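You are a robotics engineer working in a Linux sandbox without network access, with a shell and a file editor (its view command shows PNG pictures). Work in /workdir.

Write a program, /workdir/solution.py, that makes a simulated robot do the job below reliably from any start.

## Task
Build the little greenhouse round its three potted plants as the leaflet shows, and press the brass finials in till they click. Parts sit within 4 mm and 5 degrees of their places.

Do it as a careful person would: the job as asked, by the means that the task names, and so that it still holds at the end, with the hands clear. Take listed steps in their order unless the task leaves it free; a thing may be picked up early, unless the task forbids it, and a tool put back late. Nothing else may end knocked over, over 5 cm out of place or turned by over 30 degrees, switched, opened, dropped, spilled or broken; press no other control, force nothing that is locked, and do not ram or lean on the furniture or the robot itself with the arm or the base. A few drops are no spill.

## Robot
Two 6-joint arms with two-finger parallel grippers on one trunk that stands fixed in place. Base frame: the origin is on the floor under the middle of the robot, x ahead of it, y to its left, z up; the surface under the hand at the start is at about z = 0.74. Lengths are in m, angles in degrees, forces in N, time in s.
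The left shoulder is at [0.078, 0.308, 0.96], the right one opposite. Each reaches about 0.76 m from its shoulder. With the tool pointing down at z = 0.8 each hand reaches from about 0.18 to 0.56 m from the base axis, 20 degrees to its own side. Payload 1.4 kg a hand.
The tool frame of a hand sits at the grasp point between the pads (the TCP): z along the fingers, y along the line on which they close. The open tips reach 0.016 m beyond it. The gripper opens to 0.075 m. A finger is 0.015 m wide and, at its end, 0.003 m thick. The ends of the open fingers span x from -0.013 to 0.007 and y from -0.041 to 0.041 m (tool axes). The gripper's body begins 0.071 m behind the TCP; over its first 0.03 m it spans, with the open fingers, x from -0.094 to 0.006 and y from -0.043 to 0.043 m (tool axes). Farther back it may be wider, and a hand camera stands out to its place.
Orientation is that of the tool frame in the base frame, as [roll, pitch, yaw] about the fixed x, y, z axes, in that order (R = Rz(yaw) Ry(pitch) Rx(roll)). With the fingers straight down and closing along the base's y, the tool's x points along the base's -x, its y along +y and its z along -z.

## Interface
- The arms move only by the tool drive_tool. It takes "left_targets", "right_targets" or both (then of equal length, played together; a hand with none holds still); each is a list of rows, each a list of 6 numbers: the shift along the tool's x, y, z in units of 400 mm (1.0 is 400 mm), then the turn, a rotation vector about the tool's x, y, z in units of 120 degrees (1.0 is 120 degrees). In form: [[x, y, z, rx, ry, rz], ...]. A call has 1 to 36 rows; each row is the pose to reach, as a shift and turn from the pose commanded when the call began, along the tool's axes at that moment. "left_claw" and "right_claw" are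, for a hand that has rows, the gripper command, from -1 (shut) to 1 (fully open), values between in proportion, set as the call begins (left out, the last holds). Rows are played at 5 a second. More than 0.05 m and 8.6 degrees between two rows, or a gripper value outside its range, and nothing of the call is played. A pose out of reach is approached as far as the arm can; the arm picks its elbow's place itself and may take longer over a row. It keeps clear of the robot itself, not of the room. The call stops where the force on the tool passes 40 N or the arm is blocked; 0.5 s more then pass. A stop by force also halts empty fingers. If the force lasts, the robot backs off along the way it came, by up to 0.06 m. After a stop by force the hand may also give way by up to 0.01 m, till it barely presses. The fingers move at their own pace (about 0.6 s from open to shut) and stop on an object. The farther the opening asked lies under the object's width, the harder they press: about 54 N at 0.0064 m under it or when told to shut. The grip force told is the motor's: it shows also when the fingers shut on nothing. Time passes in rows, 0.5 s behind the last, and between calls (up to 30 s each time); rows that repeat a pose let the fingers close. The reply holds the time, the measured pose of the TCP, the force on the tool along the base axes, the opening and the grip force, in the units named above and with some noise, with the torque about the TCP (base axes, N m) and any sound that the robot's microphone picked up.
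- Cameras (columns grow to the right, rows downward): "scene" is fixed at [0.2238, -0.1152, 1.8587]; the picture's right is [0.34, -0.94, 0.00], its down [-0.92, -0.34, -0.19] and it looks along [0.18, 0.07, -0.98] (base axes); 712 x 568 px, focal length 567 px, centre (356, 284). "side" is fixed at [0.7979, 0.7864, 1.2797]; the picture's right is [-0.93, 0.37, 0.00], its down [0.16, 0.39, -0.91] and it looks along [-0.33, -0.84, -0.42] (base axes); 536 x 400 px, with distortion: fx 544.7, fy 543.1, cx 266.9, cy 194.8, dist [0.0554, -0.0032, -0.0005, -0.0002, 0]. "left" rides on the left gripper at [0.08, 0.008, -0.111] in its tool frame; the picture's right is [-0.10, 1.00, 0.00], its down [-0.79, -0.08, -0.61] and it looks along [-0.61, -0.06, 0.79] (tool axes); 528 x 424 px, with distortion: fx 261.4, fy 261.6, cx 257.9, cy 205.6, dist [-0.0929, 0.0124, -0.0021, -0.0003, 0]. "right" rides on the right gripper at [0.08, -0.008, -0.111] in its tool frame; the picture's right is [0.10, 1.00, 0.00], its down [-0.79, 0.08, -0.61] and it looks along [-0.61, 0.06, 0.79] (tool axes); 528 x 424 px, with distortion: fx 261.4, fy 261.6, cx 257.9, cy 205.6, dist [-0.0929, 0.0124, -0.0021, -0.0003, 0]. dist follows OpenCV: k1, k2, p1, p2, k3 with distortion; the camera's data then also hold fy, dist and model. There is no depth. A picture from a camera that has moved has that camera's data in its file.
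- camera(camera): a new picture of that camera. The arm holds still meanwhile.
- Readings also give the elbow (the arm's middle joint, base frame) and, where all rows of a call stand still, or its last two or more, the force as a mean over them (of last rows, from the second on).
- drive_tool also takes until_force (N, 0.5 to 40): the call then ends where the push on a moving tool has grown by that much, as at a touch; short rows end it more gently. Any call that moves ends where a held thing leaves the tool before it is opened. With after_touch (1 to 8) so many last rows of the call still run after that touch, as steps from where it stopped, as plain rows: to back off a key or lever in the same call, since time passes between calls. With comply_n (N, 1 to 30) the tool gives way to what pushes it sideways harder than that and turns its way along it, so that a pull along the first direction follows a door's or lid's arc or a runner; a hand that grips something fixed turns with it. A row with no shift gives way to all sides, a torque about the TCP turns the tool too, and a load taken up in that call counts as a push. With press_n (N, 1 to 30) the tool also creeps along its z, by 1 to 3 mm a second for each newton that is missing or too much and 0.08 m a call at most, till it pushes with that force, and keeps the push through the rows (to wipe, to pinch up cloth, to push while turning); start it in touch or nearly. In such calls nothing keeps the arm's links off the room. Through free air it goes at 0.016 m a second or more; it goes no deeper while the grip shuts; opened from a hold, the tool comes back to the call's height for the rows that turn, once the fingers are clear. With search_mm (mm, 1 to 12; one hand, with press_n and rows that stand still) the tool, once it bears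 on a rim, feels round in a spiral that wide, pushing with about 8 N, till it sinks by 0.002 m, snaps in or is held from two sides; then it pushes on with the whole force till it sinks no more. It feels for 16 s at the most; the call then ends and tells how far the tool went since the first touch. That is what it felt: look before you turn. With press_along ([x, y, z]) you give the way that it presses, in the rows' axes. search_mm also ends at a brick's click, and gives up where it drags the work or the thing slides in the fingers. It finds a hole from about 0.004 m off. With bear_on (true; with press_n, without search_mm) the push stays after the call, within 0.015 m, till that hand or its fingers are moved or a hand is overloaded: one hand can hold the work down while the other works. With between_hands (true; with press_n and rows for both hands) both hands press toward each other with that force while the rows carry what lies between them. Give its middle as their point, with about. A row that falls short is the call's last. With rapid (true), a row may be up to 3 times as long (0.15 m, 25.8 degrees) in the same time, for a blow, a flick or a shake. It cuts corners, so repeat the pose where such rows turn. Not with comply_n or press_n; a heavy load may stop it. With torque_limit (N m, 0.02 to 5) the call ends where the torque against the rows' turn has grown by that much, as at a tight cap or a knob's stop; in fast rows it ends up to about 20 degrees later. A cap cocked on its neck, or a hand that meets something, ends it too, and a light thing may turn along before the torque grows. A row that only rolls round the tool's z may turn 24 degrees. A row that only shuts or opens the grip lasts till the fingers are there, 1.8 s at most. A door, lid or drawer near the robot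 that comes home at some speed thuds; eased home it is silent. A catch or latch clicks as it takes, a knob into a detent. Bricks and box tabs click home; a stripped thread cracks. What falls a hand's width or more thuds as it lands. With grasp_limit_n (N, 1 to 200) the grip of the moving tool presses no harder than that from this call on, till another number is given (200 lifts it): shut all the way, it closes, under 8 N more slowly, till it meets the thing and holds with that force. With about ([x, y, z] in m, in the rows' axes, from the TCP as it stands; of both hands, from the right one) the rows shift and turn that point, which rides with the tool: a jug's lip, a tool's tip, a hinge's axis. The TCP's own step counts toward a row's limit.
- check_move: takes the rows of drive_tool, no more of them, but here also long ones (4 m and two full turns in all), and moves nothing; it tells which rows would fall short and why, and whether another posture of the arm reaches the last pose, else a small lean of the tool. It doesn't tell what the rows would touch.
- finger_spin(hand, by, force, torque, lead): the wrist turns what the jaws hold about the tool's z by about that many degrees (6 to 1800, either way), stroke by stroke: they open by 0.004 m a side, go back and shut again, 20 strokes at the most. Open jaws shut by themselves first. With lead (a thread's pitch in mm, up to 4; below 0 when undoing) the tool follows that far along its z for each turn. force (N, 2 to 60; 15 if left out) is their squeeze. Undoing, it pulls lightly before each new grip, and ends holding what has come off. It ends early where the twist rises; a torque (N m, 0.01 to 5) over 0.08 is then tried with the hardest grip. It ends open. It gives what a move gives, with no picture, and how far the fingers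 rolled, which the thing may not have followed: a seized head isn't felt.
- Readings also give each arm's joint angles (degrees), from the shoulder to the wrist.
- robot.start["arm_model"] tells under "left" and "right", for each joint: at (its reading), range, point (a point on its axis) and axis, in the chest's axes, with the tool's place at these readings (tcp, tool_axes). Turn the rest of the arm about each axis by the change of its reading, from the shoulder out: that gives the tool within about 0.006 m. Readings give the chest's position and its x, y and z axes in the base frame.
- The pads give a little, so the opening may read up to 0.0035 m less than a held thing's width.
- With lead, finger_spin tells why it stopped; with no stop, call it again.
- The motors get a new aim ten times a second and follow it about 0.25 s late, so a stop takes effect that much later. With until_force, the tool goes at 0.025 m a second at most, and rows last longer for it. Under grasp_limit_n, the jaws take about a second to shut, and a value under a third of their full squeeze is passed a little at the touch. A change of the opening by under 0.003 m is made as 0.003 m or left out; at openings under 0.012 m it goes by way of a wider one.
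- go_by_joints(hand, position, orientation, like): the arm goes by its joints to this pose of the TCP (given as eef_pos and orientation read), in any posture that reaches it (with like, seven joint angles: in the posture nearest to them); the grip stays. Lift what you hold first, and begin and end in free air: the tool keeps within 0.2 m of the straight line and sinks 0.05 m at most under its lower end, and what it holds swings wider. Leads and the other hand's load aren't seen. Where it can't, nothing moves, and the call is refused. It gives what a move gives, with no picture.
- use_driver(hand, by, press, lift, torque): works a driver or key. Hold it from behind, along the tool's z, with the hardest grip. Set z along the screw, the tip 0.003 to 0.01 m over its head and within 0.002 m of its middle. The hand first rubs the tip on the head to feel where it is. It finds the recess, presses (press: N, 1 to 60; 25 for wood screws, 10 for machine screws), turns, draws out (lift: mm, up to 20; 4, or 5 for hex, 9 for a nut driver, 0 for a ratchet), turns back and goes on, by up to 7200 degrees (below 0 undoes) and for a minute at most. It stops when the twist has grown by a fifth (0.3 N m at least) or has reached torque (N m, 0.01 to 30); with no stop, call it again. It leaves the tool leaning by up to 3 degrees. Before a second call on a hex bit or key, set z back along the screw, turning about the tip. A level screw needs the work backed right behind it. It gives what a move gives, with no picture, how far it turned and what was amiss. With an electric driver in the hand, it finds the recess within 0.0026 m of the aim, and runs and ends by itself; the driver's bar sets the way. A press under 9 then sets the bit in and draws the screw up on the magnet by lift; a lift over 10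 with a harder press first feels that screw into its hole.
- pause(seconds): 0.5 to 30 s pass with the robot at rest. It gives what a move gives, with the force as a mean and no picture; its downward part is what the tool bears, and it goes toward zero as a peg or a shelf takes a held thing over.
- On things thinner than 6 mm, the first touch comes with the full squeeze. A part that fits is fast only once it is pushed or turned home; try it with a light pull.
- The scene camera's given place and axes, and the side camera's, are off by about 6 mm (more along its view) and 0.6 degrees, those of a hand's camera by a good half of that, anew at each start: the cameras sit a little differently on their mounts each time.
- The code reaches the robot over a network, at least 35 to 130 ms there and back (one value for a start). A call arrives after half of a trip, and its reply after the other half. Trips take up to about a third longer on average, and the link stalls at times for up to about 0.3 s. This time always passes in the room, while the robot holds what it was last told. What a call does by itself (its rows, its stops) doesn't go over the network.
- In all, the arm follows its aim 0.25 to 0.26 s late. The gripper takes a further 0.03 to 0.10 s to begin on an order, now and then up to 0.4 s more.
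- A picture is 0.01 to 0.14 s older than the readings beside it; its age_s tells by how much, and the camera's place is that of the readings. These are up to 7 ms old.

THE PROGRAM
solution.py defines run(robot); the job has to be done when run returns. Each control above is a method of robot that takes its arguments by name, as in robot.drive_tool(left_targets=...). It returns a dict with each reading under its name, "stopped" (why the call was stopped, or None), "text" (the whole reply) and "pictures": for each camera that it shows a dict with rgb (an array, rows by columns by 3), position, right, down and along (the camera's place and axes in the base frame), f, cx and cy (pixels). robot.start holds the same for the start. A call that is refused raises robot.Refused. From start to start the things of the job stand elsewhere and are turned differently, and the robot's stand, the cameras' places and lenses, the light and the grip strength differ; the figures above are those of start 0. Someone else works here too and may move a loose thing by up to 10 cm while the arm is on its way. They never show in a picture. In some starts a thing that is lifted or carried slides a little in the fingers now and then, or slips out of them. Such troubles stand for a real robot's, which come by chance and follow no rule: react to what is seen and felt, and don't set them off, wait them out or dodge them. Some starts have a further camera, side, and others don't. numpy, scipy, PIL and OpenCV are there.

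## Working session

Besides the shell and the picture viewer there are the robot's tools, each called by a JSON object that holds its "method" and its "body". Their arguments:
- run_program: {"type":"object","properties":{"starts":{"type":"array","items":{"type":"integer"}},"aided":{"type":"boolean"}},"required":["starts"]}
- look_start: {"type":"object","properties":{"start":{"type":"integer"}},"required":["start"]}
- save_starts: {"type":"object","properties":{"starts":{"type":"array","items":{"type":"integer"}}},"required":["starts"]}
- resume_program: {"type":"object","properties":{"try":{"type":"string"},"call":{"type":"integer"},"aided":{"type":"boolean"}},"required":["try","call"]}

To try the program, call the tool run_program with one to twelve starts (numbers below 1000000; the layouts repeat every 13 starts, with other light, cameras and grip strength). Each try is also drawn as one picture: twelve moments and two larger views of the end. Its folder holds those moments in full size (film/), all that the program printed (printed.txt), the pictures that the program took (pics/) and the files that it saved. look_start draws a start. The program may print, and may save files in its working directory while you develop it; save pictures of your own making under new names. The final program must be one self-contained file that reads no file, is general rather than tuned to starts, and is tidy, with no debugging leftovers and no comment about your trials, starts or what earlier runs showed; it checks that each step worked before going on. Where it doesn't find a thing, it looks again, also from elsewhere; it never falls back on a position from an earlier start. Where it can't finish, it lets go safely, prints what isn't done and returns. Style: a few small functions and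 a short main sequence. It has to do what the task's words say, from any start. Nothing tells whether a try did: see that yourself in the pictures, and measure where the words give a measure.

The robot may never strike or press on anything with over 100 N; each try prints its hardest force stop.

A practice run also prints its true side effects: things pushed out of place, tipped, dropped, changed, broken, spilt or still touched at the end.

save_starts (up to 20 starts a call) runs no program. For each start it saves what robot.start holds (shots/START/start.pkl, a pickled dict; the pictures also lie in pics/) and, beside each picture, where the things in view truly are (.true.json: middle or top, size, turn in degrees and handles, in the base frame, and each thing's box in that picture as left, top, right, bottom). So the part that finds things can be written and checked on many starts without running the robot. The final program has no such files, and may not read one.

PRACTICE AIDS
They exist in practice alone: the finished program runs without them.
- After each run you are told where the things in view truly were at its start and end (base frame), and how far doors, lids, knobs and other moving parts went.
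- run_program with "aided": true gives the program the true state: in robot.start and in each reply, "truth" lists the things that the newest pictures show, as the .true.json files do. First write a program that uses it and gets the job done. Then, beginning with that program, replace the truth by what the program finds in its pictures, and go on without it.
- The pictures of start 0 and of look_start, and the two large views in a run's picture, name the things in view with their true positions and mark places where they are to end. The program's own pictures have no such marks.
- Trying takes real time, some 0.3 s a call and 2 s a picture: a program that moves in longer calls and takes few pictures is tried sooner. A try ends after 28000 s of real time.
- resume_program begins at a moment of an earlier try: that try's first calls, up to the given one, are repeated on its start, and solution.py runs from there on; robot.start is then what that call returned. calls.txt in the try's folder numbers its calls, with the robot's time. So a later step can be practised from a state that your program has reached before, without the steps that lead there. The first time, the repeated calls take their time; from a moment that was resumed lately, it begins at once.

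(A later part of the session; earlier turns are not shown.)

```bash
cd /workdir && cat src/e_shop.py
```

```text
# ---------------------------------------------------------------- the workplace: what is where, looking at it, and getting about in it

STANDOFF = 0.035


class Trouble(Exception):
    """A step did not work as planned; the caller looks again and tries anew."""


def sliding(millimetres):
    """The doubt about the base when it may have slid so far on the mat."""
    return doubt((millimetres, millimetres, 0.02), (0.01, 0.01, 0.5 * millimetres))


class Part(Body):
    def __init__(self, name, parent, local, unsure):
        super().__init__(name, KINDS[name].shape)
        self.kind, self.home, self.width = KINDS[name], None, 0.0
        self.shown = self.due = self.plain = 0.0  # share of its edges in the last look, their number, and the share from overhead
        self.put(parent, local, unsure)

    def middle(self):
        return apply(self.pose, self.shape.middle)[0]

    def feet(self):
        return apply(self.local, self.kind.feet)

    def slip(self, millimetres, degrees):
        """The doubt that comes of sliding between the pads, or about on what the part stands on."""
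        square, pivot = (Y, 0 * Z) if self.parent.name == "hand" else (Z, apply(self.local, self.shape.middle)[0])
        carry = adjoint(inv(self.local) @ pose(pivot))
        return carry @ doubt(millimetres * (1 - square), degrees * square) @ carry.T

    def unsettle(self, millimetres, degrees):
        self.doubt = self.doubt + self.slip(millimetres, degrees) + doubt(millimetres / 4, degrees / 4)


class Shop:
    def __init__(self, robot):
        self.robot, self.random = robot, np.random.default_rng(0)
        self.arms = [Arm(self, hand) for hand in HANDS]
        for arm in self.arms:
            arm.read(robot.start)
            arm.lens = View(robot.start["pictures"][arm.hand], arm.eye)
        self.mat, self.trunk = Body("mat", mat_shape()), Body("trunk", TRUNK)
        self.base, self.room = Body("base", base_shape(), self.mat), Body("room", surroundings(), self.mat)
        self.base.doubt = sliding(0.5)
        self.parts, self.mirages, self.leads, self.given_up, self.heard, self.overhead = [], [], [], [], "", None
        self.berths = [(name, self.mat, pose(place)) for name, place in RACKED]

    def call(self, control, **arguments):
        try:
            reply = getattr(self.robot, control)(**arguments)
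        except self.robot.Refused as reason:
            raise Trouble(f"the robot refuses: {reason}") from None
        for arm in self.arms if control != "camera" else ():
            arm.read(reply)
        self.heard += str(reply.get("heard") or "")
        return reply

    def forget(self, part):
        """Give a part up as lost, and note where to look for it first. What is given up twice at one spot is a mirage."""
        self.parts.remove(part)
        self.mirages += [part.middle()] * (part.parent is self.mat)
        self.leads.append(apply(inv(self.mat.pose), part.middle())[0] * (1, 1, 0))
        for arm in self.arms:
            arm.held = None if arm.held is part else arm.held

    def check_holds(self):
        for arm in self.arms:
            if (part := arm.held) and arm.opening < max(part.width - 0.005, 0.0009):
                self.forget(part)
                raise Trouble(f"the {part.name} has slipped out")

    def jolt(self, millimetres):
        """Allow for the base having slid on the mat."""
        self.base.doubt = self.base.doubt + sliding(millimetres)

    def other(self, arm):
        return self.arms[arm is self.arms[0]]

    def standing(self, but=None):
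        """All that is not carried."""
        return [self.mat, self.base, self.room, self.trunk] + [p for p in self.parts if p.hangs_on(self.mat) and p is not but]

    def obstacles(self, arm):
        other = self.other(arm)
        return self.standing() + other.bodies + [other.held] * bool(other.held)

    def everything(self):
        return [self.mat, self.base, self.room, self.trunk] + self.parts + self.arms[0].bodies + self.arms[1].bodies

    def picture(self, camera):
        return self.call("camera", camera=camera)["pictures"][camera]

    def view(self, arm):
        return View(self.picture(arm.hand), arm.eye)

    def look(self, arms, wanted=None):
        """Take pictures from these hands, and fit the hands and the parts in sight to them. True if the wanted part shows."""
        views, scene = [self.view(arm) for arm in arms], self.everything()
        movers = [arm for arm in self.arms if arm in arms or (wanted and arm.held is wanted)]
        slopes = [arm.errors.slopes(arm.q, arm.strain) for arm in movers]
        for arm, H in zip(movers, slopes):
            arm.body.doubt = H @ arm.errors.cov @ H.T + doubt(0.1, 0.02)
        loose, built = ([root] + [p for p in self.parts if p.parent is root and p is not wanted] for root in (self.mat, self.base))
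        shaken = self.base.doubt[0, 0] > 0.001 ** 2
        for arm, view in zip(arms, views):
            rough_fit(arm.body, outlines([view], loose + built * (not shaken), scene, 8))
        if shaken:
            rough_fit(self.base, outlines(views, built, scene, 6))
        for arm, view in zip(arms, views):
            lines = outlines([view], loose + built, scene, 8)
            fine_fit([arm.body] + [self.base] * bool(shaken), lines, (5.0, 3.0))
            if support(lines) < 0.25:
                arm.body.local, view.lost = arm.body.expected, True
        if wanted:
            self.make_out(wanted, views, scene)
        for reaches, spacing in (((3.0,), 6), ((2.0, 1.5), 4)):
            lines = outlines([v for v in views if not v.lost], loose + built, scene, 1.5 * spacing)
            lines += outlines(views, [wanted] * bool(wanted), scene, 0.6 * spacing)
            parts = [p for p in self.parts if any(o.body is p for o in lines)]
            left = fine_fit([arm.body for arm in movers] + parts + [self.base], lines, reaches)
        self.base.put(self.mat, self.base.local, left[-6:, -6:] + sliding(0.1))
        blocks = [left[i:i + 6, i:i + 6] for i in range(0, len(left), 6)]
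        for part in self.parts:
            own = [o for o in lines if o.body is part]
            part.shown, part.due = support(own), sum(o.worth.sum() for o in own)
        for part, rest in zip(parts, blocks[len(movers):]):
            part.put(part.parent, *((part.local, rest + doubt(0.2, 0.2)) if part.shown > 0.35 else (part.expected, part.doubt)))
        for arm, H, rest in zip(movers, slopes, blocks):
            arm.errors.learn(H, arm.body.doubt, rest, twist_of(inv(arm.body.expected) @ arm.body.local))
            arm.update()
        return bool(wanted) and wanted.shown > 0.4

    def make_out(self, part, views, scene):
        """Get a part near its pose in the pictures. It may have slid or swung, and one that lies may be the other way round."""
        middle, unsure, tries = apply(part.local, part.shape.middle)[0], part.doubt, []
        reversible = part.parent is self.mat and part.name in ("finial", "post") and abs(part.local[2, 2]) < 0.5
        starts = [part.local] + [pose(middle, turn(Z, 180)) @ pose(-middle) @ part.local] * int(reversible)
        swung = []
        if part.parent.name == "hand":
            down = -part.parent.pose[2, :3] * (1, 0, 1)
            swung = [pose(way * down, turn(Y, angle)) @ part.local for way in (0, 0.012) for angle in (0, -18, 18, -40, 40)][1:]
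        for wide, enough, some in ((0, 1, starts), (1, 0.72, starts), (1, 0.45, swung)):
            for start in some if max([t[0] for t in tries], default=0) <= enough else ():
                part.put(part.parent, start)
                part.doubt = unsure + wide * part.slip(6, 7)
                for unknown in [part.slip(6, 7) + doubt(0.1, 0.1)] * wide + [unsure + doubt(1.0, 0.7)]:
                    rough_fit(part, outlines(views, [part], scene, 3), unknown)
                for reach in (4.0, 2.5):
                    lines = outlines(views, [part], scene, 3)
                    fine_fit([part], lines, (reach,))
                tries.append((support(lines) - 0.06 * wide - 0.06 * (some is swung), start, part.local, part.doubt))
        _, part.expected, part.local, part.doubt = max(tries, key=lambda t: t[0])

    def insight(self, arm, part, free):
        """What a look from an arm would tell of some bodies, going by the edges near the feet of a held part."""
        feet, H = apply(part.pose, part.kind.feet), 0
        near = [b for b in [self.base] + self.parts if b.shape.distance(apply(inv(b.pose), feet)).min() < 0.04]
        for o in outlines([arm.lens], near, self.everything(), 6):
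            J = np.einsum("ni,nij->nj", o.normal, o.motion(free))
            away = norm(apply(o.body.pose, o.points)[:, None] - feet).min(1)
            H = H + J.T @ (J * (o.worth * o.sure / (1 + (away / 0.03) ** 2))[:, None])
        return H

    def blur(self, arm, T, ways):
        """For each set of joint angles of the other arm, the doubt that a look would leave about the feet of a part held at a pose."""
        part, watcher, blurs = arm.held, self.other(arm), []
        arm.show(arm.ik(T))
        free, feet = [arm.body, part, watcher.body], apply(part.pose, part.kind.feet)
        known = np.linalg.inv(block_diag(doubt(3, 1), part.slip(3, 4) + doubt(1, 1), doubt(3, 1))) + self.insight(arm, part, free)
        J = np.concatenate([shifts(body.pose, feet) for body in free[:2]], 2) * np.array([1, 1, 0.4])[:, None]
        for q in ways:
            watcher.show(q)
            left = np.linalg.inv(known + self.insight(watcher, part, free))[:12, :12]
            blurs.append(np.sqrt(np.einsum("nij,jk,nik->n", J, left, J).mean()))
        for each in self.arms:
            each.show(each.q)
        return np.array(blurs)

    def gaps(self, arm, q, opening, bodies):
        """How far the arm and its load keep from the bodies, at each set of joint angles."""
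        balls, own = arm.balls(q, opening)
        if arm.held:
            balls = np.concatenate([balls, carried(arm.frames(q)[-1] @ arm.held.local, arm.held.kind.balls)], -2)
        return np.minimum(clearance(balls, bodies), own + 0.02)

    def kept_upright(self, arm, ways):
        """These ways with more corners, each turned so that the held pot stands upright there."""
        inner = np.concatenate([np.linspace(ways[:, k], ways[:, k + 1], n + 1, axis=1)[:, 1:] for k, n in enumerate((1, 5, 1))], 1)[:, :-1]
        T = arm.frames(inner)[-1] @ arm.held.local
        inner = arm.ik(pose(T[..., :3, 3], rot(np.cross(T[..., :3, 2], Z)) @ T[..., :3, :3]) @ inv(arm.held.local))
        ways = np.concatenate([ways[:, :1], inner, ways[:, -1:]], 1)
        halfway = arm.frames((ways[:, 1:] + ways[:, :-1]) / 2)[-1] @ arm.held.local
        return ways[np.all(arm.room(inner) > 2, 1) & np.all(halfway[..., 2, 2] > 0.93, 1)]

    def route(self, arm, goal, opening):
        """Corners of a clear way to the goal: straight if possible, else the shortest among some random raised ones."""
        bodies, start = self.obstacles(arm), arm.q
        ends = self.gaps(arm, np.array([start, goal]), opening, bodies)
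        upright = arm.held and arm.held.name in POTS and (arm.frames(np.array([start, goal]))[-1] @ arm.held.local)[:, 2, 2].min() > 0.95
        lift = np.array([0, -1, 0.1, 0.9, 0, 0])
        for spread in (0, 0.05, 0.12, 0.2, 0.3, 0.45, 0.15, 0.3):
            count = 80 if spread else 1
            shares = self.random.uniform((0, 0.7), (0.3, 1), (count, 2))[..., None]
            vias = start + shares * (goal - start) + spread * self.random.normal(size=(count, 2, 6))
            vias += (0.35 + spread) * bool(spread) * self.random.uniform(size=(count, 2, 1)) * lift
            vias = np.clip(vias, np.minimum(LOW + 0.12, np.minimum(start, goal)), np.maximum(HIGH - 0.12, np.maximum(start, goal)))
            ways = np.concatenate([np.broadcast_to(start, (count, 1, 6)), vias, np.broadcast_to(goal, (count, 1, 6))], 1)
            ways = self.kept_upright(arm, ways) if upright else ways
            ways = ways[np.argsort(norm(np.diff(ways, axis=1) * (1, 1, 1, 0.6, 0.5, 0.3)).sum(1))]
            for some in (ways[i:i + 8] for i in range(0, len(ways), 8)):
                counts = [14] + [26 // (ways.shape[1] - 3)] * (ways.shape[1] - 3) + [14]
                q = np.concatenate([np.linspace(some[:, k], some[:, k + 1], n, axis=1) for k, n in enumerate(counts)], 1)
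                tips = fk(arm.hand, q)[..., :3, 3]
                gone, ahead = tips - tips[:, :1], tips - tips[:, -1:]
                needed = np.minimum(ends[0] + 0.2 * norm(gone), ends[1] + 0.2 * norm(ahead)) - 0.003
                lowest = np.minimum(tips[:, :1, 2] + 0.5 * norm(gone[..., :2]), tips[:, -1:, 2] + 0.5 * norm(ahead[..., :2])) - 0.01
                clear = np.all(tips[..., 2] > np.minimum(lowest, MAT_TOP + 0.09), 1)
                clear[clear] = np.all(self.gaps(arm, q[clear], opening, bodies) >= np.minimum(needed[clear], 0.022), 1) if clear.any() else False
                if clear.any():
                    return some[clear.argmax()]
        return None

    def draw_off(self, arm):
        """Move a hand a little backward or upward, by the way with the most room."""
        T = arm.body.pose
        ways = np.array([unit(k * Z - (1 - k) * T[:3, 2] + 1e-6) for k in (0.5, 0.75, 0.25, 1, 0)])
        q = arm.ik(pose(ways[:, None] * STANDOFF * np.array([0.2, 0.45, 0.7, 1])[:, None]) @ T)
        gaps = self.gaps(arm, q, arm.opening, self.obstacles(arm))
        way = ways[(gaps.min(1) + 0.1 * gaps.mean(1) + 0.002 * np.minimum(arm.room(q).min(1) - 2, 0)).argmax()]
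        arm.line(pose(STANDOFF * way) @ T, 0.007)

    def go(self, arm, goal, opening=None, alone=False):
        """Bring an arm to these joint angles, with the other one out of the way if need be."""
        other, width = self.other(arm), max(arm.opening, opening or 0)
        movable = not (alone or other.held)
        if movable and self.gaps(arm, goal[None], width, other.bodies)[0] < 0.025:
            self.park(other)
        if self.gaps(arm, arm.q[None], width, self.obstacles(arm))[0] < 0.008:
            self.draw_off(arm)
        corners = self.route(arm, goal, width)
        if corners is None and movable:
            self.park(other)
            corners = self.route(arm, goal, width)
        if corners is None:
            self.draw_off(arm)
            corners = self.route(arm, goal, width)
        if corners is None or not arm.travel(corners, opening):
            arm.shunned.append(arm.frames(goal)[-1])
            raise Trouble(f"no clear way for the {arm.hand} arm")

    def resting(self, arm):
        return np.radians([55 * SIDE[arm.hand], 0, -5, 75, 0, 0])

    def park(self, arm):
        if norm(arm.q - self.resting(arm)) > 0.15:
            self.go(arm, self.resting(arm), alone=True)

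    def clear_away(self):
        """Park both arms, the one with more room first."""
        for arm in sorted(self.arms, key=lambda a: -SIDE[a.hand] * a.body.pose[1, 3]):
            self.park(arm)

    def watch(self, arm, points, keep_off=(), near=0.2, steep=0.6, judge=None):
        """Bring an arm's camera to where it sees the points best, clear of the given bodies. A judge may add costs of its own."""
        count, middle = 2500, points.mean(0)
        back = turn(Z, self.random.uniform(0, 360, count)) @ turn(Y, self.random.uniform(5, 80, count)) @ Z
        side = unit(np.cross(Z, back))
        aimed = np.stack([side, np.cross(-back, side), -back], -1) @ turn(Z, self.random.uniform(-180, 180, count)) @ turn(X, -19)
        q = np.vstack([arm.q, arm.ik(pose(middle + back * self.random.uniform(near, near + 0.14, (count, 1)), aimed) @ inv(arm.eye.local))])
        q = q[((arm.room(q) > 6) & (np.abs(q[:, 4]) < 1.1)) | (np.arange(len(q)) == 0)]
        balls, own = arm.balls(q, 0.0)
        clear = (own > 0.01) & (clearance(balls, self.standing() + list(keep_off), 0.04) > 0.03)
        if not clear.any():
            return False
        q = q[clear]
        tools = arm.frames(q)[-1]
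        eyes = tools @ arm.eye.local
        seen = apply(inv(eyes), points)
        framed = (np.abs(seen[..., 0]) < 0.75 * seen[..., 2]) & (np.abs(seen[..., 1] + 0.38 * seen[..., 2]) < 0.32 * seen[..., 2])
        costs = 6 * norm(seen).mean(1) + 4 * (1 - framed.mean(1)) + 0.25 * norm(q - arm.q) + 0.4 * (norm(q - arm.q) > 0) + 2 * arm.qualms(tools)
        costs += 1.5 * (unit(eyes[:, :3, 3] - middle)[:, 2] - steep) ** 2
        best = np.argsort(costs)[:60]
        for i in best:
            rays = points - eyes[i, :3, 3]
            costs[i] += 4 * np.mean(cast(self.standing() + list(keep_off), eyes[i, :3, 3], unit(rays))[0] < norm(rays) - 0.02)
        best = best[np.argsort(costs[best])[:24]]
        goal = q[best[(costs[best] + (judge(q[best]) if judge else 0)).argmin()]]
        if norm(goal - arm.q) > 0:
            self.go(arm, goal, 0.0)
        return True
```

```bash
cd /workdir && cat src/h_work.py
```

```text
# ---------------------------------------------------------------- taking, passing and setting parts

TIPS, HOVER, LOOSELY = mm((0, 0, 10)), 0.007, 4


def raised(T, height):
    return pose(height * Z) @ T


def held_grip(arm):
    return Grips(inv(arm.held.local)[None], np.array([arm.held.width]), np.zeros(1))


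def attach(arm, part, grip):
    """Hang a part on the hand that has shut on it. The pads centre it and turn it square."""
    slip = twist_of(inv(arm.body.pose) @ part.pose @ grip.poses[0]) * (1, 0, 1, 0, 1, 0)
    part.put(arm.body, nudge(slip) @ inv(grip.poses[0]), doubt(1.2, 1.5))
    arm.held, part.width, part.home, part.plain = part, grip.widths[0], None, 0.0


def reach_round(shop, arm, part, grip, way, eyes):
    """Bring the open fingers round a part, looking again at each stage."""
    target = lambda distance: pose(distance * way) @ part.pose @ grip.taken()[0]
    for distance in (STANDOFF, 0.012, 0.0):
        for _ in range(2):
            if arm.room(arm.ik(target(distance))) < 0 or not arm.line(target(distance)):
                raise Trouble(f"the {part.name} is out of reach")
            if distance == 0:
                arm.settle(target(0), TIPS, (0.0012, 0.0018, 0.035))
                break
            if not shop.look(eyes, part) and part.due > 25 and distance == STANDOFF:
                raise Trouble(f"the {part.name} no longer shows")
            if norm(arm.misses(target(distance), TIPS))[0] < 0.004:
                break
    if norm(arm.misses(target(0), TIPS))[0] > 0.004:
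        raise Trouble(f"the fingers do not get round the {part.name}")


def shut(shop, arm, grip):
    """Shut the fingers. If what they meet is not as wide as it should be, open them again and say False."""
    width, skew = grip.widths[0], abs(grip.skews[0])
    arm.grip(0.0, 25 if skew else 200)
    if max(width - 0.004, 0.0009) < arm.opening < width + 0.003 + 0.0004 * skew:
        return True
    arm.grip(max(grip.opening()[0], min(arm.opening + 0.01, OPEN)))
    shop.draw_off(arm)
    return False


def take(shop, part, arm, grip, way):
    """Pick a part up, unless it turns out to lie so differently that the grip has to be chosen anew."""
    opening, before = grip.opening()[0], part.pose
    starts = arm.ik(pose(np.array([[0.03], [0.015], [0]]) * unit(way + Z) + STANDOFF * way) @ part.pose @ grip.taken()[0])
    gaps = np.where(arm.room(starts) > 2, shop.gaps(arm, starts, opening, shop.standing()), -1)
    shop.go(arm, starts[np.minimum(gaps, 0.015).argmax()], opening)
    if not (shop.look([arm], part) or shop.look([arm], part)):
        shop.forget(part)
        raise Trouble(f"the {part.name} is not where it was seen")
    if norm(apply(part.pose, part.kind.feet) - apply(before, part.kind.feet)).max() > 0.008:
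        return
    reach_round(shop, arm, part, grip, way, [arm])
    if not shut(shop, arm, grip):
        shop.forget(part)
        raise Trouble(f"the fingers have missed the {part.name}")
    attach(arm, part, grip)
    arm.line(highest(shop, arm, arm.body.pose, (0.05, 0.04, 0.032)), 0.008)
    if grip.skews[0]:
        arm.grip(0.0)


def let_go(shop, arm):
    part, arm.held = arm.held, None
    arm.relax()
    arm.grip(min(part.width + 0.011, OPEN))
    part.put(shop.mat, inv(shop.mat.pose) @ part.pose, doubt(1.5, 2))
    shop.draw_off(arm)


def fitting_pose(shop, part, goal, depth, height):
    """The pose of a part at some height over its goal on the base, moved as the parts that take it are moved from their places."""
    mates = [p for p in shop.parts if p.home is not None and p.name not in POTS]
    feet, shifts = apply(raised(goal, height), part.kind.feet), []
    for foot, entry in zip(feet, apply(raised(goal, depth), part.kind.feet)):
        gaps = [m.shape.distance(apply(inv(m.home), entry))[0] for m in mates]
        mate = mates[np.argmin(gaps)] if min(gaps, default=1) < 0.012 else None
        shifts.append(apply(mate.local @ inv(mate.home), foot)[0] - foot if mate else 0 * foot)
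    middle, shifts = feet.mean(0), np.array(shifts)
    levers = np.cross(np.eye(3), (feet - middle)[:, None]).transpose(0, 2, 1).reshape(-1, 3)
    tilt = np.linalg.solve(levers.T @ levers + 1e-4 * np.eye(3), levers.T @ shifts.ravel())
    return shop.base.pose @ pose(middle + shifts.mean(0), rot(tilt)) @ pose(-middle) @ raised(goal, height)


def clicked(shop):
    return "snap" in shop.heard or "click" in shop.heard


def press(shop, arm, eyes, tool):
    """Push the held part straight down, harder each time, till it clicks. Failing that, line it up anew and push again."""
    for most in (14, 20, 30):
        for force in np.linspace(6, most, 4):
            if clicked(shop) or not arm.push(force, arm.held.feet(), 0.12 * (force > 12)):
                break
        arm.relax()
        if clicked(shop):
            break
        arm.held.unsettle(1.5, 2)
        shop.jolt(2)
        shop.look(eyes, arm.held)
        arm.line(tool(0.001), 0.002, free=False)
    return clicked(shop)


def height_left(arm, T, feet):
    return -arm.misses(T, feet)[:, 2].min()


def sink(arm, T, feet, within, force, caught=0):
    """Lower the held part to a tool pose in short moves. Where it catches, bear on it with a sway, up to this force."""
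    least = height_left(arm, T, feet)
    while (left := height_left(arm, T, feet)) > within and caught <= (3 if force else 1):
        step = min(left, 0.003 if caught else 0.008)
        if caught < 2:
            arm.follow(arm.straight(raised(T, left - step - 0.001 - 0.002 * caught), 0.004), free=False)
        else:
            arm.push(force * (caught - 1) / 2, feet, 0.3)
            arm.relax()
        caught = caught + 1 if least - height_left(arm, T, feet) < step / 3 else 0
        least = min(least, height_left(arm, T, feet))
    return left <= within


def see_held(shop, eyes, part):
    if not (shop.look(eyes, part) or shop.look(eyes, part)):
        raise Trouble(f"the {part.name} does not show in the hand")


def enter(shop, arm, eyes, tool, depth):
    """Line the held part up over its opening and dip it in; where it meets the rim, lift it and try a little aside."""
    part, bite, bearing = arm.held, min(depth, 0.005), shop.random.uniform(0, 360)
    within = (part.kind.leeway, 0.003, 0.022)
    for attempt, aside in enumerate((0, 0, 0.001, 0.001, 0.001)):
        guess = pose(turn(Z, bearing + 120 * attempt) @ X * aside)
        for _ in range(4):
            feet, T = part.feet(), arm.over(guess @ tool(depth), HOVER)
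            if worst(arm.amiss(T, feet, within)[0]) < 1.3:
                break
            near = norm(arm.misses(T, feet)).max() < 0.005
            if arm.settle(T, feet, within) and near:
                break
            see_held(shop, eyes, part)
        feet, T = part.feet(), tool(depth - bite)
        for more in (0, 0.002, 0.004):
            arm.dip(more + height_left(arm, T, feet))
            if height_left(arm, T, feet) < bite / 2:
                return True
        if sink(arm, T, feet, bite / 2, part.kind.force, 2):
            return True
        arm.line(arm.over(tool(depth), HOVER + 0.002), 0.004, free=False)
        part.unsettle(1.5, 2)
        shop.jolt(1.5)
        see_held(shop, eyes, part)
    return False


def lower(shop, arm, eyes, tool, height):
    """Bring a part that has entered its opening down to a height, and see that it has truly got there."""
    part = arm.held
    for _ in range(3):
        sink(arm, tool(height), part.feet(), 0.0012, part.kind.force)
        arm.relax()
        part.unsettle(1.5, 2)
        shop.jolt(1.5)
        shop.look(eyes, part)
        miss = arm.misses(tool(height), part.feet())
        if norm(miss[:, :2]).max() > 0.004 or miss[:, 2].min() > -0.0025:
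            break
    return norm(miss[:, :2]).max() <= 0.004 and miss[:, 2].min() > -0.0025


def guide_in(shop, arm, eyes, tool, depth, drop):
    """Take the held part from over its opening to where it is let go. A pane is held loosely once it runs in its slots."""
    slots = arm.held.kind.slots
    if not enter(shop, arm, eyes, tool, depth) or (slots and not enter(shop, arm, eyes, tool, slots)):
        return False
    if slots:
        arm.grip(0.0, LOOSELY)
    return all(lower(shop, arm, eyes, tool, height) for height in ([slots * 0.6] if slots else []) + [drop])


def highest(shop, arm, T, heights):
    """The tool pose raised by the first of these heights that the arm reaches with room to spare."""
    poses = raised(T, np.array(heights)[:, None])
    q = arm.ik(poses)
    easy = (arm.room(q) > 2) & (shop.gaps(arm, q, arm.opening, shop.standing()) > 0.01)
    return poses[easy.argmax() if easy.any() else -1]


def post_watcher(shop, arm, tool, depth):
    """Bring the other hand's camera to where it adds most to the sight of the held part's feet. Gives the arms to look from."""
    part, other = arm.held, shop.other(arm)
    points = np.vstack([apply(tool(depth + h) @ part.local, part.kind.feet) for h in (0, 0.012)] + [apply(tool(depth) @ part.local, part.shape.middle)])
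    ghosts = arm.bodies + [b for h in (0, depth / 2) for b in arm.ghost(tool(h))] + arm.ghost(tool(0) @ pose(-STANDOFF * Z))
    judge = lambda ways: 3 * np.log(shop.blur(arm, tool(depth + HOVER), ways))
    return [arm] + [other] * shop.watch(other, points, ghosts, judge=judge)


def set_in_place(shop, arm, depth, goal, drop):
    """Line the held part up over its place under both cameras, lower it in and let go."""
    part = arm.held
    tool = lambda height: fitting_pose(shop, part, goal, depth, height) @ inv(part.local)
    shop.go(arm, arm.ik(highest(shop, arm, tool(depth), (0.03, 0.022, 0.015))))
    eyes, feet = post_watcher(shop, arm, tool, depth), part.feet()
    part.unsettle(2.5, 3.5)
    see_held(shop, eyes, part)
    if norm(part.feet() - feet).max() > 0.006:
        return
    inside = guide_in(shop, arm, eyes, tool, depth, drop)
    if part.name == "finial":
        inside = clicked(shop) or (inside and press(shop, arm, eyes, tool))
    if not inside:
        arm.line(tool(depth + 0.015), 0.006, free=False)
        arm.grip(0.0)
        shop.jolt(3)
        raise Trouble(f"the {part.name} does not go in")
    let_go(shop, arm)
    part.put(shop.base, inv(shop.base.pose) @ fitting_pose(shop, part, goal, depth, 0), doubt(1.5, 1.5))
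    shop.jolt(1.5)
    if not shop.look(eyes, part):
        shop.forget(part)
        raise Trouble(f"the {part.name} does not show at its place")


def set_down(shop, arm, spot):
    """Lay the held part on a free spot of the mat."""
    part = arm.held
    shop.go(arm, arm.ik(raised(spot, 0.025) @ inv(part.local)))
    part.unsettle(2.5, 3.5)
    shop.look([arm], part)
    T, middle = spot @ inv(part.local), apply(part.local, part.shape.middle)
    arm.line(raised(T, 0.006), free=False)
    sink(arm, T, middle, 0.001, 0)
    if height_left(arm, T, middle) > 0.007:
        arm.line(raised(T, 0.03), free=False)
        raise Trouble(f"something is in the way of laying the {part.name} down")
    let_go(shop, arm)
    part.put(shop.mat, *lying(part.shape, *apply(part.local, part.shape.middle)[0, :2], (inv(shop.mat.pose) @ spot)[:3, :3]))


def meeting(shop, arm, plan, grip):
    """Joint angles at which an arm offers its part, and those from which the other comes to take it with this grip."""
    part, other = arm.held, shop.other(arm)
    meetings = plan.meetings(arm, 3000)
    takes = meetings @ part.local @ grip.poses[0]
    poses = [(arm, meetings), (arm, meetings @ pose(-0.05 * Z)), (other, takes), (other, takes @ pose(-0.05 * Z))]
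    left = np.min([a.room(a.ik(T)) for a, T in poses], 0)
    costs = np.where(left > 4, 6 * norm(arm.ik(meetings) - arm.q) - np.minimum(left, 25) + 8 * arm.qualms(meetings), np.inf)
    if part.name in POTS:
        costs += 200 * (1 - (meetings @ part.local)[:, 2, 2])
    for i in best_few(costs, 60):
        q = np.array([a.ik(T[i]) for a, T in poses])
        gaps = shop.gaps(arm, q[:2], arm.opening, shop.standing()), shop.gaps(other, q[2:], 0.03, shop.standing())
        if np.min(gaps) > 0.025 and shop.gaps(other, q[2:], 0.03, arm.ghost(meetings[i])).min() > 0.008:
            return q[0], q[3]
    raise Trouble("the hands find no place to meet")


def hand_over(shop, arm, plan, grip):
    """Pass the held part to the other hand."""
    part, other = arm.held, shop.other(arm)
    offer, approach = meeting(shop, arm, plan, grip)
    shop.go(arm, offer)
    shop.go(other, approach, grip.opening()[0])
    part.unsettle(2.5, 3.5)
    see_held(shop, [other, arm], part)
    reach_round(shop, other, part, grip, -other.body.pose[:3, 2], [other, arm])
    if not shut(shop, other, grip):
        raise Trouble(f"the {other.hand} hand has missed the {part.name}")
    opening, arm.held = min(part.width + 0.016, OPEN), None
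    attach(other, part, grip)
    arm.grip(opening)
    arm.line(arm.body.pose @ pose(-0.05 * Z))
    shop.park(arm)


# ---------------------------------------------------------------- the steps of the leaflet

def fetch(shop, name, place, depth):
    """Pick up the spare part of a name that is easiest to bring to a place."""
    if not spare(shop, name):
        raise Trouble(f"no {name} is in sight")
    cost, part, *first = min((Plan(shop, part, place, depth).first_grip() for part in spare(shop, name)), key=lambda f: f[0])
    if not np.isfinite(cost):
        shop.forget(part)
        raise Trouble(f"no grip on the {name} leads to its place")
    take(shop, part, *first)


def carry_on(shop, arm, place, depth):
    """Take the held part one stage nearer to its place."""
    plan = Plan(shop, arm.held, place, depth)
    _, what, how = plan.onward(arm, held_grip(arm))[0]
    if what == "place":
        set_in_place(shop, arm, depth, *how)
    elif what == "pass":
        hand_over(shop, arm, plan, how)
    else:
        set_down(shop, arm, how if what else plan.refuge(arm))


def seated(shop, name, place):
    """Whether a spare part has been seen to sit at this place. It then counts as built in."""
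    for part, goal in itertools.product(spare(shop, name), place @ KINDS[name].turns):
        if part.parent is shop.base and (name != "finial" or clicked(shop)):
            if norm(apply(part.local, part.shape.corners) - apply(goal, part.shape.corners)).max() < 0.0036:
                part.home = goal
                return True
    return False


def fit(shop, name, place, depth):
    """Do one step of the leaflet, trying again after whatever goes wrong. True if the part sits."""
    shop.berths[len(RACKED):], shop.heard = [(name, shop.base, place)], ""
    for arm in shop.arms:
        arm.shunned.clear()
    for _ in range(24):
        try:
            if arm := next((a for a in shop.arms if a.held), None):
                carry_on(shop, arm, place, depth)
            else:
                take_stock(shop, name)
                if not seated(shop, name, place):
                    fetch(shop, name, place, depth)
        except Trouble as trouble:
            print(f"Trying again: {trouble}.")
            for arm in shop.arms:
                arm.shunned.append(arm.body.pose)
        if any(p.home is not None and norm(p.home[:3, 3] - place[:3, 3]) < 0.001 for p in shop.parts) or seated(shop, name, place):
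            return True
    return False


def stand_down(shop):
    """Lay down whatever is still held, and take the hands away."""
    for _ in range(4):
        with contextlib.suppress(Trouble):
            for arm in shop.arms:
                if arm.held:
                    set_down(shop, arm, Plan(shop, arm.held, np.eye(4), 0).refuge(arm))
            return shop.clear_away()
```

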